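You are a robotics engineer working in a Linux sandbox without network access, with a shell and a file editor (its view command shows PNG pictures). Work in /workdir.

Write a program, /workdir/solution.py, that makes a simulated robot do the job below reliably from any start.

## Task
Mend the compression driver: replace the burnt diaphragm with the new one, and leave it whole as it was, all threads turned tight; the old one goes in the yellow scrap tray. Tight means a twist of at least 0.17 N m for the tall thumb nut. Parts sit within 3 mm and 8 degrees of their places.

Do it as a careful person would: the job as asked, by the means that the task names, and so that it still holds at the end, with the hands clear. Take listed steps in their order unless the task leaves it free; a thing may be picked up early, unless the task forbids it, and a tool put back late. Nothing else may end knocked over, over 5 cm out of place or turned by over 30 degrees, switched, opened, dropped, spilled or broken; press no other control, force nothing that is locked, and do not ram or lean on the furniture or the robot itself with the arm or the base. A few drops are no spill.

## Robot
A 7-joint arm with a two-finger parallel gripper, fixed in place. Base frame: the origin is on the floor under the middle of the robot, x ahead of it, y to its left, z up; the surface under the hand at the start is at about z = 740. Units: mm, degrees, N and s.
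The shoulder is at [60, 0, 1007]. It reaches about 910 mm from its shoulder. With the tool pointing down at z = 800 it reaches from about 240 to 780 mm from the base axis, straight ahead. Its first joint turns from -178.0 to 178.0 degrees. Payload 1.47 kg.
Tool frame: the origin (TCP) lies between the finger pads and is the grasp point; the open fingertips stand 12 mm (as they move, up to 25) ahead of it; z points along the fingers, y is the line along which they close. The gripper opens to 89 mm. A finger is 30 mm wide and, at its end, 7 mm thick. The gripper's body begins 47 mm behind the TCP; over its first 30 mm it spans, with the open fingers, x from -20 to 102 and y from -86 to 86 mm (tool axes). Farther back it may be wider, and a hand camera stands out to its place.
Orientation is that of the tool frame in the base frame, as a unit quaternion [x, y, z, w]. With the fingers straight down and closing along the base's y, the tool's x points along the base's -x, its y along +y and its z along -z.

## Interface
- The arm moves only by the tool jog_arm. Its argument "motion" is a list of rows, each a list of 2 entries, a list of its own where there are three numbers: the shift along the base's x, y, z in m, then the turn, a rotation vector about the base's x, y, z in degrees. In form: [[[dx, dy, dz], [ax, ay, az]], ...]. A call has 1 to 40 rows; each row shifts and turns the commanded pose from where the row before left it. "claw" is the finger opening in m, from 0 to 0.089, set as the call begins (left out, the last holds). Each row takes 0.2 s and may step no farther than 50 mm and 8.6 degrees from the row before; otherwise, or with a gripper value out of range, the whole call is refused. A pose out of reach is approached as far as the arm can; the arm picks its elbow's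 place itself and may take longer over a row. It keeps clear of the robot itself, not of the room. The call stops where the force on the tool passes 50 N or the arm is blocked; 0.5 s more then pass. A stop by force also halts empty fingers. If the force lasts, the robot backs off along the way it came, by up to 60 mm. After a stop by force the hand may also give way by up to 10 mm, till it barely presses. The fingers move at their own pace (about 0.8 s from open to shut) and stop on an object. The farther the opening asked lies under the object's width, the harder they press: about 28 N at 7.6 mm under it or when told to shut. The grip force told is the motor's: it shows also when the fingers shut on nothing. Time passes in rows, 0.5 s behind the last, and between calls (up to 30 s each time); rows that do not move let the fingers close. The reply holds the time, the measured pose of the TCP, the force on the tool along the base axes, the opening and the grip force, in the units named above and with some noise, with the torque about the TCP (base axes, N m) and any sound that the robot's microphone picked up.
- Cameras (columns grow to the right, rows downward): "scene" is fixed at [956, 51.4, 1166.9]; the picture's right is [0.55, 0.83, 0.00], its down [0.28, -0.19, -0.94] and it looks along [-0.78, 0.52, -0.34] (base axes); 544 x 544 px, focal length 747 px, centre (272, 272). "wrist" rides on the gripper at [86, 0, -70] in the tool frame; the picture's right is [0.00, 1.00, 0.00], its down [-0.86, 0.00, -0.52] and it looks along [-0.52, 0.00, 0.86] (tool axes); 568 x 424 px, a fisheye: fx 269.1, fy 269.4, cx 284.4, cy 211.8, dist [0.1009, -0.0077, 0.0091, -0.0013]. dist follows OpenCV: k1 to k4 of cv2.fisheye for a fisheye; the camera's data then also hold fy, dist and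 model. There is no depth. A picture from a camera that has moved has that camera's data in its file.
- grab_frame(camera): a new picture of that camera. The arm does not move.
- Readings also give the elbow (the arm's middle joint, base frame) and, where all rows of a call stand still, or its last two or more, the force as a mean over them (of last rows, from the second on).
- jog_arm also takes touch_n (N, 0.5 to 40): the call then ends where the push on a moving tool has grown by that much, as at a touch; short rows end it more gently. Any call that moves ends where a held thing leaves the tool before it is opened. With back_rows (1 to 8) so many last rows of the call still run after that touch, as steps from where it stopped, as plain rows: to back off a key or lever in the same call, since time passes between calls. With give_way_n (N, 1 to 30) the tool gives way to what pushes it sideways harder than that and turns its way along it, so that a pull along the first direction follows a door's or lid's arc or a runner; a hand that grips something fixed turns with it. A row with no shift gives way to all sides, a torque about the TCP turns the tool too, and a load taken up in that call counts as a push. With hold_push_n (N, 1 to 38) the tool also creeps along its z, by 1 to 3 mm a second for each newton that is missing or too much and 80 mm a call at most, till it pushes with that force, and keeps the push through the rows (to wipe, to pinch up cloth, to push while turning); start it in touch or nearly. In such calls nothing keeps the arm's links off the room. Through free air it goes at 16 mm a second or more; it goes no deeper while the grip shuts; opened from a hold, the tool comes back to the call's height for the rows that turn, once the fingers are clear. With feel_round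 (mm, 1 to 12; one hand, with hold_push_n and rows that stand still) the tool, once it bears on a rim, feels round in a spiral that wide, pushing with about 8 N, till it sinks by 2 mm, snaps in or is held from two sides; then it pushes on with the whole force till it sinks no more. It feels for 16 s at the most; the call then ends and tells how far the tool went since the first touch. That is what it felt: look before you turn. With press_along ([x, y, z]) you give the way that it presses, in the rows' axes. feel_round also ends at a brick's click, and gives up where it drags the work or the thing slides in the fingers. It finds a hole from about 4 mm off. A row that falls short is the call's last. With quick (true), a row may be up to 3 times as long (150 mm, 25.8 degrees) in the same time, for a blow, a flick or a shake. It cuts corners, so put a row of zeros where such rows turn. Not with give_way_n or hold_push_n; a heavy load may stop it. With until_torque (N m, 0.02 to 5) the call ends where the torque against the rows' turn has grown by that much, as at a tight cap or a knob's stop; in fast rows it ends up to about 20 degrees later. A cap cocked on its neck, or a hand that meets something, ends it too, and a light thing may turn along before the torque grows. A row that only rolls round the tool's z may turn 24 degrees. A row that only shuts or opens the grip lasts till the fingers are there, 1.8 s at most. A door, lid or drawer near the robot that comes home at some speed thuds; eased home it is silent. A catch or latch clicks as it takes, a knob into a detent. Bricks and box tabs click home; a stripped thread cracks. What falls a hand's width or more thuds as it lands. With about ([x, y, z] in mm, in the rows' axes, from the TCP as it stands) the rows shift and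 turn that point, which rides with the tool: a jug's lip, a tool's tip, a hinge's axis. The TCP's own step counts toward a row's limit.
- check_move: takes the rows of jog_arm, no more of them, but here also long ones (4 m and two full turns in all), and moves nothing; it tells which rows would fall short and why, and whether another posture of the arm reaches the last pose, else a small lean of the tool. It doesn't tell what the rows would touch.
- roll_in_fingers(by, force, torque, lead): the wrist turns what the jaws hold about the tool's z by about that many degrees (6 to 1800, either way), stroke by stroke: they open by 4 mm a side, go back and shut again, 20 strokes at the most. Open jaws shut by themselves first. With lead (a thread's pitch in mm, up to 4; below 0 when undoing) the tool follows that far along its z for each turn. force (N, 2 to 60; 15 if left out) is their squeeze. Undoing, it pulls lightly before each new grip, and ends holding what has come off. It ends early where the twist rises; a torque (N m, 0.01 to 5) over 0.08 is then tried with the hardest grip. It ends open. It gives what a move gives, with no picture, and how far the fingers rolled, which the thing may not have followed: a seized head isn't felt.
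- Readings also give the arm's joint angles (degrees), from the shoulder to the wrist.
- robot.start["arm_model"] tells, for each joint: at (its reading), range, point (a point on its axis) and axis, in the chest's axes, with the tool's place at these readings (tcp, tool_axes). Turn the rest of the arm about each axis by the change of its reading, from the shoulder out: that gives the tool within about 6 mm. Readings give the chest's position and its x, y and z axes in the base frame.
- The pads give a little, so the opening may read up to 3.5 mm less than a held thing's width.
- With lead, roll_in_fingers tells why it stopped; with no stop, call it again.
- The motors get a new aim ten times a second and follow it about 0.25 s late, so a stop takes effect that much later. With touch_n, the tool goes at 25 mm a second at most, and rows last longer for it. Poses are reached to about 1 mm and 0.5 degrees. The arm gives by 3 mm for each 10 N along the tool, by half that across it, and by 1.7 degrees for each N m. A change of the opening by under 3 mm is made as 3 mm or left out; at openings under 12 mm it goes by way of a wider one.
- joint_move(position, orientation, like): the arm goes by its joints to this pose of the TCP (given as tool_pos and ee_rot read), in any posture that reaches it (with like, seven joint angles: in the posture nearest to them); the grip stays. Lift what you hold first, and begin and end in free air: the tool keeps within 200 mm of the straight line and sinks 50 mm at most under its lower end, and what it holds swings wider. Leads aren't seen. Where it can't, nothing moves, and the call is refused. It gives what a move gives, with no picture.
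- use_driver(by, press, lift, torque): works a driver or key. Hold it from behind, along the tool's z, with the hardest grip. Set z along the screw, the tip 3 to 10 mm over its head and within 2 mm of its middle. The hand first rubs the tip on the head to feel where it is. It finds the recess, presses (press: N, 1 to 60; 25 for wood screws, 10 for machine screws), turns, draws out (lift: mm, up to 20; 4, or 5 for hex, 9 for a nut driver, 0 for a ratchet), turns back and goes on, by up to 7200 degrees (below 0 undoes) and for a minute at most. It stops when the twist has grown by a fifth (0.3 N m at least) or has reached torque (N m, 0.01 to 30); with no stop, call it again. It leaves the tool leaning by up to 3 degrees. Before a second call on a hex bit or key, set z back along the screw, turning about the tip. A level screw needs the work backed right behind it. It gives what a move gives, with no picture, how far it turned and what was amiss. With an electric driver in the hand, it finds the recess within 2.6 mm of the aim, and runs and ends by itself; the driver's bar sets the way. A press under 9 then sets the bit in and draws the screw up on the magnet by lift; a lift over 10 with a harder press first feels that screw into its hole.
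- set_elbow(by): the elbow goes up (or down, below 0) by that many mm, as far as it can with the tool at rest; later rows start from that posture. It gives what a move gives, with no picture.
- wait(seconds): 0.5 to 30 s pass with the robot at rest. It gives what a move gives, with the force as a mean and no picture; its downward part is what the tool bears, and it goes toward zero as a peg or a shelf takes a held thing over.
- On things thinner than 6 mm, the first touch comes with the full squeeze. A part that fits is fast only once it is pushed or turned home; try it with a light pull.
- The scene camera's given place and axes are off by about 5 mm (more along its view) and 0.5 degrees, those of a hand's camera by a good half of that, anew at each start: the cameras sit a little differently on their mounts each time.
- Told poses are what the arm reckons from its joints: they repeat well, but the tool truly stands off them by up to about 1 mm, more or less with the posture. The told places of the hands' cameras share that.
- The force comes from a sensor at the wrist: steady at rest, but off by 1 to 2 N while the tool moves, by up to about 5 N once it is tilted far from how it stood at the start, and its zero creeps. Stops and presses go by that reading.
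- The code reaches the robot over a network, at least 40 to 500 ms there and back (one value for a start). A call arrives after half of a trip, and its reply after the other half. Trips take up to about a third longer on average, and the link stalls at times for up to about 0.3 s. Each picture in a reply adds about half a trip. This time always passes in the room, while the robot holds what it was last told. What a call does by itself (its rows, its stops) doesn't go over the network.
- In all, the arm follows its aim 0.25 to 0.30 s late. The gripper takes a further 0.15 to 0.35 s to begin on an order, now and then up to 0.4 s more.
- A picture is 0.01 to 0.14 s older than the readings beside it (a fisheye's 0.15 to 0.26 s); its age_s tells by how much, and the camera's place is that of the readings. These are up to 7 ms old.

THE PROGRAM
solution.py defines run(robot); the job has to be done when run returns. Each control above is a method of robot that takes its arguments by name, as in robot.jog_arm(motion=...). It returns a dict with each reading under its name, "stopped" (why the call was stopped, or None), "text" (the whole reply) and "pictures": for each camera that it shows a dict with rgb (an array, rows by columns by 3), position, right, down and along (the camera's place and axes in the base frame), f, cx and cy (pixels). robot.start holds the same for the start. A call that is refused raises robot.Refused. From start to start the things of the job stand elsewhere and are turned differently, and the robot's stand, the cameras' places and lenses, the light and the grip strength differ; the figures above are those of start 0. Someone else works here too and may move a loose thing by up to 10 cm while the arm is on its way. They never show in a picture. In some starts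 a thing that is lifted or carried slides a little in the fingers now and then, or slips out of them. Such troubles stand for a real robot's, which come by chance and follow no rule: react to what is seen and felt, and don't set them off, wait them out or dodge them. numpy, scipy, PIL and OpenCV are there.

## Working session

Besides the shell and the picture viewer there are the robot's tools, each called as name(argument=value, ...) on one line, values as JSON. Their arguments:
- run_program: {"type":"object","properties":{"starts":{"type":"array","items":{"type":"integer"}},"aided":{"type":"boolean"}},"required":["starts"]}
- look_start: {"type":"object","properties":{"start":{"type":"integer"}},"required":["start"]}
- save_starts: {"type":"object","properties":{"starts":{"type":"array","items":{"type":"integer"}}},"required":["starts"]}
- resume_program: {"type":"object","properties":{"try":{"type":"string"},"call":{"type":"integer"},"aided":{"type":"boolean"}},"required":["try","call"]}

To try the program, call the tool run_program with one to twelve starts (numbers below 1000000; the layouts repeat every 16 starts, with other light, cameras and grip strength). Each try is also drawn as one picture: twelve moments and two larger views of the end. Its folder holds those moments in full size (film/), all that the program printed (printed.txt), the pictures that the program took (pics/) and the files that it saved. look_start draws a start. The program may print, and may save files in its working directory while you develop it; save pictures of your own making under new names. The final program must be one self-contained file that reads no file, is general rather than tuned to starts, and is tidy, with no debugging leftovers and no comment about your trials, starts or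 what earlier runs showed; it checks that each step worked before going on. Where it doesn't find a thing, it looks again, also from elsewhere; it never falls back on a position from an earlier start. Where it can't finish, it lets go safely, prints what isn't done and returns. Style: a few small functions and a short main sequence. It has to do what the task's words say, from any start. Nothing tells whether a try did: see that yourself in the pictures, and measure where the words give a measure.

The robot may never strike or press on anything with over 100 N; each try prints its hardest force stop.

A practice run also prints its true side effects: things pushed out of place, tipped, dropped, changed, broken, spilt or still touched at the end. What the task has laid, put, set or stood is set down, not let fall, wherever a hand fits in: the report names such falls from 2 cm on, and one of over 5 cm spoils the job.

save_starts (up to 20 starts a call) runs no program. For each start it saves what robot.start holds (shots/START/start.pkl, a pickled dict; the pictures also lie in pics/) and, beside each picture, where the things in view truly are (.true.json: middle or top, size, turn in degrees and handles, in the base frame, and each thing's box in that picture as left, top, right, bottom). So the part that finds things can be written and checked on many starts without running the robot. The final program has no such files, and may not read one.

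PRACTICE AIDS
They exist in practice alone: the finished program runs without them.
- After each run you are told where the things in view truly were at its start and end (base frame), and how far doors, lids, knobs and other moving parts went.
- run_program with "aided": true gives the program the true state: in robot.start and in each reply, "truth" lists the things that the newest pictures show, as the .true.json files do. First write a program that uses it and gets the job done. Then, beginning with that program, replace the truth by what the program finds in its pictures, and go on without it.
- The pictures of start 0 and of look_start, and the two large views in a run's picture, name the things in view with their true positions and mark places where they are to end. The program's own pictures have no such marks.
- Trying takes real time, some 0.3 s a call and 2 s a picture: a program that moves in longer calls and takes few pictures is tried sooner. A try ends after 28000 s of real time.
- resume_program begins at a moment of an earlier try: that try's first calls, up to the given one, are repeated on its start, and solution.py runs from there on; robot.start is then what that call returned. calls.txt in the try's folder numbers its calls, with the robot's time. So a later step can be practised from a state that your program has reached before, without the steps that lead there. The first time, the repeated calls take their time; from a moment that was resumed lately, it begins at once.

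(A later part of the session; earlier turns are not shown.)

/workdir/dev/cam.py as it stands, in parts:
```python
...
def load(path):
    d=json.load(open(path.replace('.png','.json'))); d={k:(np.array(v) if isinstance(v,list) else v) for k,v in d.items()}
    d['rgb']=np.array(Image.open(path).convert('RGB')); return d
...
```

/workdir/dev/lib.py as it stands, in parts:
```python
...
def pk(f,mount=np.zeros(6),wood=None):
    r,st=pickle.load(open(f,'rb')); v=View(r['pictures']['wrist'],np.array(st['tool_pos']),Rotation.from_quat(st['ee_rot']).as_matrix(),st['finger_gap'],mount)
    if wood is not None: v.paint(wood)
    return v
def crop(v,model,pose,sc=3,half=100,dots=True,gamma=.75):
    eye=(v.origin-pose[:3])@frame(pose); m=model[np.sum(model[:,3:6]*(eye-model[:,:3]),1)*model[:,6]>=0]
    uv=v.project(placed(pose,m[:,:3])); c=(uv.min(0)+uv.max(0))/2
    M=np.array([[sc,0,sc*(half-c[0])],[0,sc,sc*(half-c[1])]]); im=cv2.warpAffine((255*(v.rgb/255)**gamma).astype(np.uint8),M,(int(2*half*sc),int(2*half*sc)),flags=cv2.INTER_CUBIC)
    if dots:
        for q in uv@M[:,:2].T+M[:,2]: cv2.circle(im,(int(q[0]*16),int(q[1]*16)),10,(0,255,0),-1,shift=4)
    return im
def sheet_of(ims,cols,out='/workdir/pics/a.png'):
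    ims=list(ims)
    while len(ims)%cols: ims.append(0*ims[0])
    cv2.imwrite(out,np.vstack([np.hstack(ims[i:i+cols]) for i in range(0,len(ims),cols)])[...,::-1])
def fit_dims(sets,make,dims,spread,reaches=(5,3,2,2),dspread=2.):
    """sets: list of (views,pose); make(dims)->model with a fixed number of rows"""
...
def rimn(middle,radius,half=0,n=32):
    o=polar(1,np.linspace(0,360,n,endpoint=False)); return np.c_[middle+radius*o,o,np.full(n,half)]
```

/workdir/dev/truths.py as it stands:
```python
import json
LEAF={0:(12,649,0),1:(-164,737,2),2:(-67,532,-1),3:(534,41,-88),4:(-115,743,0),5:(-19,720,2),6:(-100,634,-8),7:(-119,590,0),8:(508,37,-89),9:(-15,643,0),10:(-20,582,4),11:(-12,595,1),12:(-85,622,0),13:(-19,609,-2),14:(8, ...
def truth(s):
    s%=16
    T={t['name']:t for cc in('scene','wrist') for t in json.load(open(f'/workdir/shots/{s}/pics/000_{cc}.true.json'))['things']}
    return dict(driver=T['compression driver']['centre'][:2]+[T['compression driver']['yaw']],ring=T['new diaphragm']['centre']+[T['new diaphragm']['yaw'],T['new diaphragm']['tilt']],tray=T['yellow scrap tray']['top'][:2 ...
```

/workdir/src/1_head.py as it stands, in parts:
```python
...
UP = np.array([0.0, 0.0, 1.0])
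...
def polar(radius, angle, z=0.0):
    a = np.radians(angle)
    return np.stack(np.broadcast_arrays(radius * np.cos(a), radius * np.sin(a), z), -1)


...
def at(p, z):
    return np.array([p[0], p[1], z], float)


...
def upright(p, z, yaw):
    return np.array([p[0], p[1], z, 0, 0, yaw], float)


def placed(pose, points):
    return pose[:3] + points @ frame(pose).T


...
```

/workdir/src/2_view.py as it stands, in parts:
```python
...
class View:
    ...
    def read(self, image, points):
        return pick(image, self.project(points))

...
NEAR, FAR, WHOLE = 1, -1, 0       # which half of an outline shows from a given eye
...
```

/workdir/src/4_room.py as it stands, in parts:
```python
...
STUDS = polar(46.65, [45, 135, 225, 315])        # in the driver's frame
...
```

View /workdir/pics/a.png

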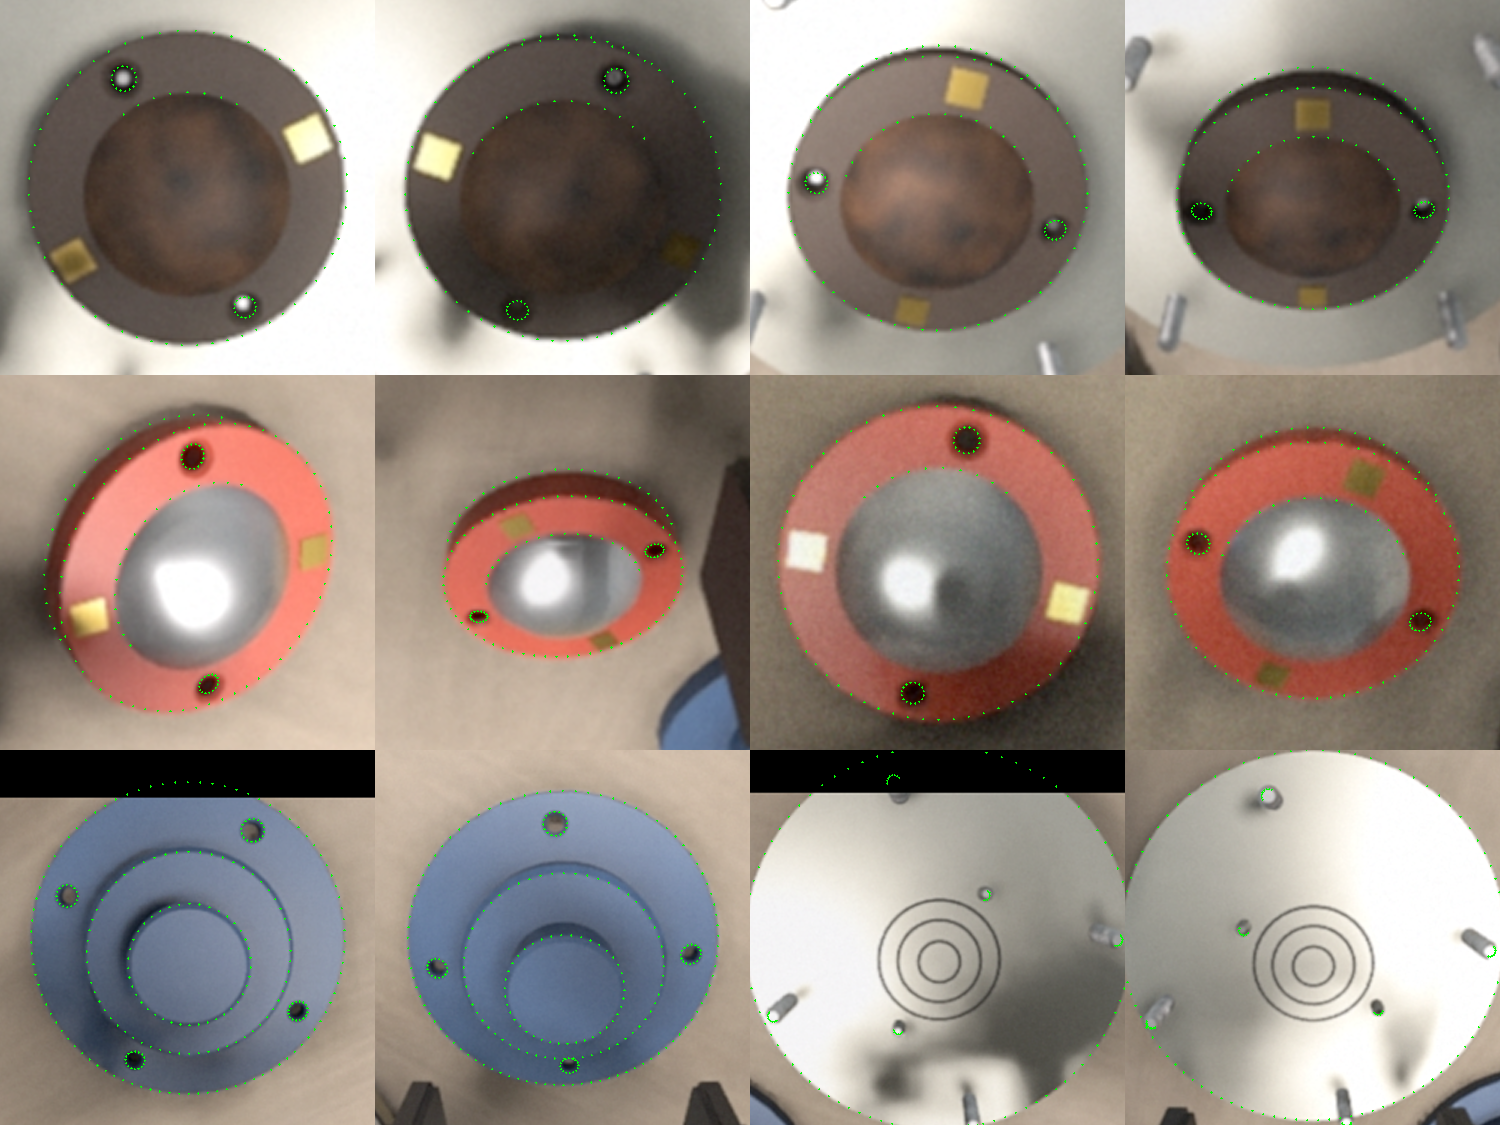

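```bash
cd /workdir
cat > dev/t8.py <<'E'
exec(open('/workdir/dev/lib.py').read())
R=pickle.load(open('/workdir/runs/013_start10/room.pkl','rb')); m=R['mount']; L=R['level']; drv=R['places']['driver']
def tint(v,pts):
    u=v.read(v.tint,pts)-v.wood; lw=v.tint[...,2][(np.hypot(*(v.tint-v.wood)[...,:2].transpose(2,0,1))<.06)&(v.free>0)]
    u[...,2]-=np.median(lw)-v.wood[2]; return np.percentile(u.reshape(-1,3),[15,50,85],axis=0).T.round(2).tolist()
for d,ns,z,c in (('013_start10',(16,19,22,25),50,drv),('013_start10',(46,),4,[502,422]),('012_start2',(227,),50,[298,505]),('012_start13',(221,),50,[191,402])):
    R=pickle.load(open(f'/workdir/runs/{d}/room.pkl','rb')); 
    if isinstance(R,tuple): R=dict(zip(("mount", "level", "places", "leaflet", "wall", "wood"), R))
    for n in ns:
        v=pk(f'/workdir/runs/{d}/v%03d.pkl'%n,R['mount'],R['wood']); v.wood=R['wood']
        a=np.arange(0,360,7.)
        print(d,n,'ring',tint(v,at(c,L+z+9)+polar(23,a)),'dome',tint(v,at(c,L+z+13)+polar(10,a)),'top',tint(v,at(c,L+z)+polar(42,a)))
# nut model
sets=[]
for s in (0,2,10,13):
    d=f'/workdir/runs/012_start{s}'; mount,level,places,leaf,wall,wood=pickle.load(open(d+'/room.pkl','rb'))
    for f in sorted(glob.glob(d+'/v*.pkl')):
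        v=pk(f,mount,wood); st=pickle.load(open(f,'rb'))[1]
        if 23<st['finger_gap']<26 and st['finger_force']>15: sets.append(([v],upright(v.tool_pos,v.tool_pos[2]-55,0)))
def nut(d):
    return np.vstack([rimn(d['h']*UP,d['R'],FAR,48),rimn(d['h']*UP,d['Rn'],NEAR,48),rimn(d['hb']*UP,d['Rb'],NEAR,48),rimn(d['h']*UP,d['r'],0,16),rimn(0*UP,d['rs'],NEAR,24)])
D=dict(h=42,R=12.45,Rn=12,hb=29.7,Rb=12.45,r=2.6,rs=5.5)
ims=[crop(V[0],nut(D),p,sc=3.4,half=44,dots=i%2,gamma=.6) for i,(V,p) in enumerate(sets)][:15]
sheet_of(ims,5)
E
python3 dev/t8.py
```

```text
013_start10 16 ring [[0.05, 0.06, 0.07], [0.02, 0.04, 0.05], [-0.81, -0.72, -0.62]] dome [[0.06, 0.16, 0.19], [-0.06, -0.03, 0.05], [-1.08, -1.04, -0.8]] top [[-0.13, -0.1, -0.09], [0.07, 0.07, 0.08], [-0.15, 0.03, 0.38]]
013_start10 19 ring [[-0.01, 0.01, 0.03], [0.03, 0.06, 0.07], [-0.88, -0.73, -0.55]] dome [[0.05, 0.13, 0.16], [-0.06, -0.02, 0.04], [-1.13, -0.93, -0.87]] top [[-0.12, -0.1, -0.09], [0.06, 0.08, 0.14], [-0.04, 0.48, 0.58]]
013_start10 22 ring [[-0.01, 0.02, 0.03], [-0.0, 0.04, 0.06], [-1.55, -1.27, -0.85]] dome [[0.07, 0.11, 0.15], [-0.07, -0.02, 0.01], [-1.61, -1.33, -1.14]] top [[-0.12, -0.1, -0.09], [0.05, 0.07, 0.14], [-0.59, 0.29, 0.58]]
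013_start10 25 ring [[0.03, 0.05, 0.07], [0.02, 0.04, 0.05], [-0.83, -0.66, -0.36]] dome [[0.1, 0.15, 0.18], [-0.05, -0.02, 0.02], [-1.03, -0.93, -0.5]] top [[-0.12, -0.12, -0.09], [0.06, 0.07, 0.14], [-0.12, 0.06, 0.51]]
013_start10 46 ring [[0.04, 0.06, 0.07], [0.01, 0.04, 0.05], [-1.03, -0.94, -0.77]] dome [[0.1, 0.16, 0.19], [-0.08, -0.06, 0.01], [-1.19, -1.1, -0.77]] top [[0.07, 0.09, 0.11], [-0.88, -0.77, -0.69], [-0.09, 0.06, 0.25]]
012_start2 227 ring [[0.05, 0.06, 0.08], [-0.01, 0.02, 0.04], [-0.81, -0.77, -0.72]] dome [[0.05, 0.15, 0.18], [-0.05, -0.02, 0.04], [-1.0, -0.91, -0.69]] top [[-0.13, -0.12, -0.11], [0.07, 0.08, 0.09], [-0.2, -0.13, -0.07]]
012_start13 221 ring [[0.07, 0.08, 0.09], [0.01, 0.02, 0.04], [-0.79, -0.74, -0.69]] dome [[0.11, 0.15, 0.19], [-0.05, -0.01, 0.02], [-1.0, -0.9, -0.68]] top [[-0.11, -0.1, -0.08], [0.05, 0.07, 0.08], [-0.27, -0.16, -0.11]]
```

View /workdir/pics/a.png

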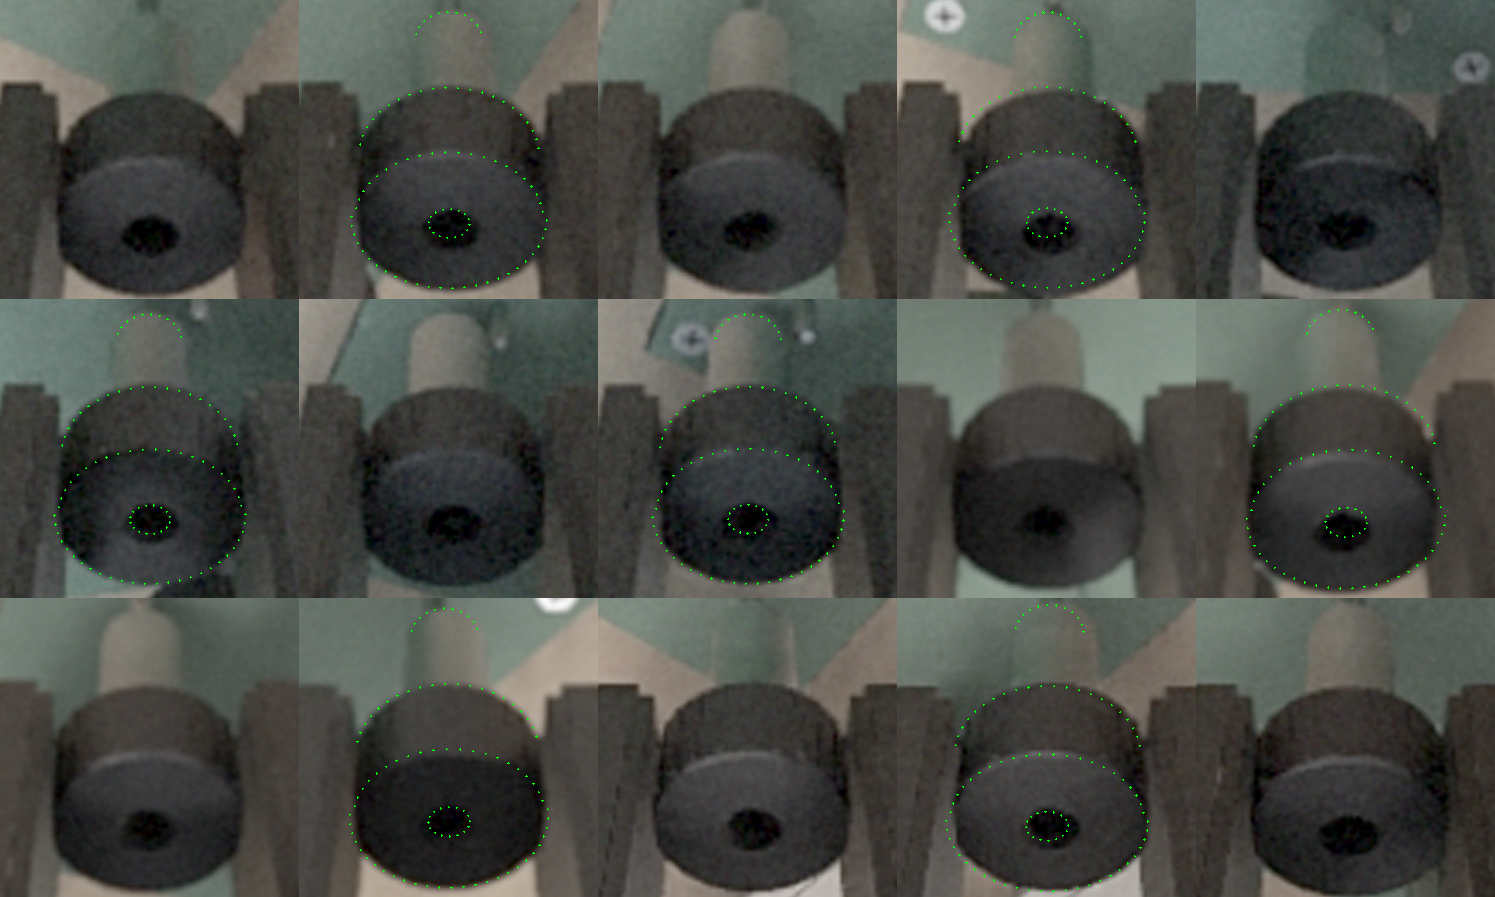

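```bash
cd /workdir && cat > dev/t9.py <<'E'
exec(open('/workdir/dev/lib.py').read())
sets=[];sets2=[]
for s in (0,2,10,13):
    d=f'/workdir/runs/012_start{s}'; mount,level,places,leaf,wall,wood=pickle.load(open(d+'/room.pkl','rb'))
    fs=sorted(glob.glob(d+'/v*.pkl')); after=False
    for f in fs:
        v=pk(f,mount,wood); st=pickle.load(open(f,'rb'))[1]
        if 23<st['finger_gap']<26 and st['finger_force']>15: sets.append(([v],upright(v.tool_pos,v.tool_pos[2]-55,0))); after=True
        elif after: after=False; sets2.append(([v],upright(v.tool_pos,level+8.2,0)))
    V=[pk(f,mount,wood) for f in fs if 69<pickle.load(open(f,'rb'))[1]['finger_gap']<71][:4]
    if s in (0,10): sets2+=[(V,upright(p,level+58,0)) for p in placed(places['driver'],STUDS)[:2]]
def nut(d):
    return np.vstack([rimn(d['h']*UP,d['R'],FAR,32),rimn(d['hn']*UP,11.8,NEAR,32),rimn(d['hb']*UP,d['Rb'],NEAR,32),rimn(d['hr']*UP,d['r'],0,16),rimn(0*UP,d['rs'],NEAR,16)])
D=dict(h=42,R=12.45,hn=42,hb=29.7,Rb=12.45,hr=41.5,r=3,rs=6)
d,X=fit_dims(sets2[::2],nut,D,[.5,.5,.05,.01,.01,.01],reaches=(3,2,2))
d2,X2=fit_dims(sets[::2],nut,d,[.3,.3,.3,.01,.01,.01],reaches=(3,2,2))
ims=[crop(V[0],nut(d),p,sc=3.4,half=44,gamma=.6) for (V,_),p in zip(sets2[::2],X)][:10]
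sheet_of(ims,5)
E
python3 dev/t9.py
```

```text
{'h': 41.74, 'R': 12.57, 'hn': 40.91, 'hb': 29.6, 'Rb': 12.54, 'hr': 41.67, 'r': 2.57, 'rs': 5.95} mad 0.33
{'h': 42.68, 'R': 12.48, 'hn': 41.81, 'hb': 29.43, 'Rb': 12.04, 'hr': 42.37, 'r': 2.57, 'rs': 5.66} mad 0.31
```

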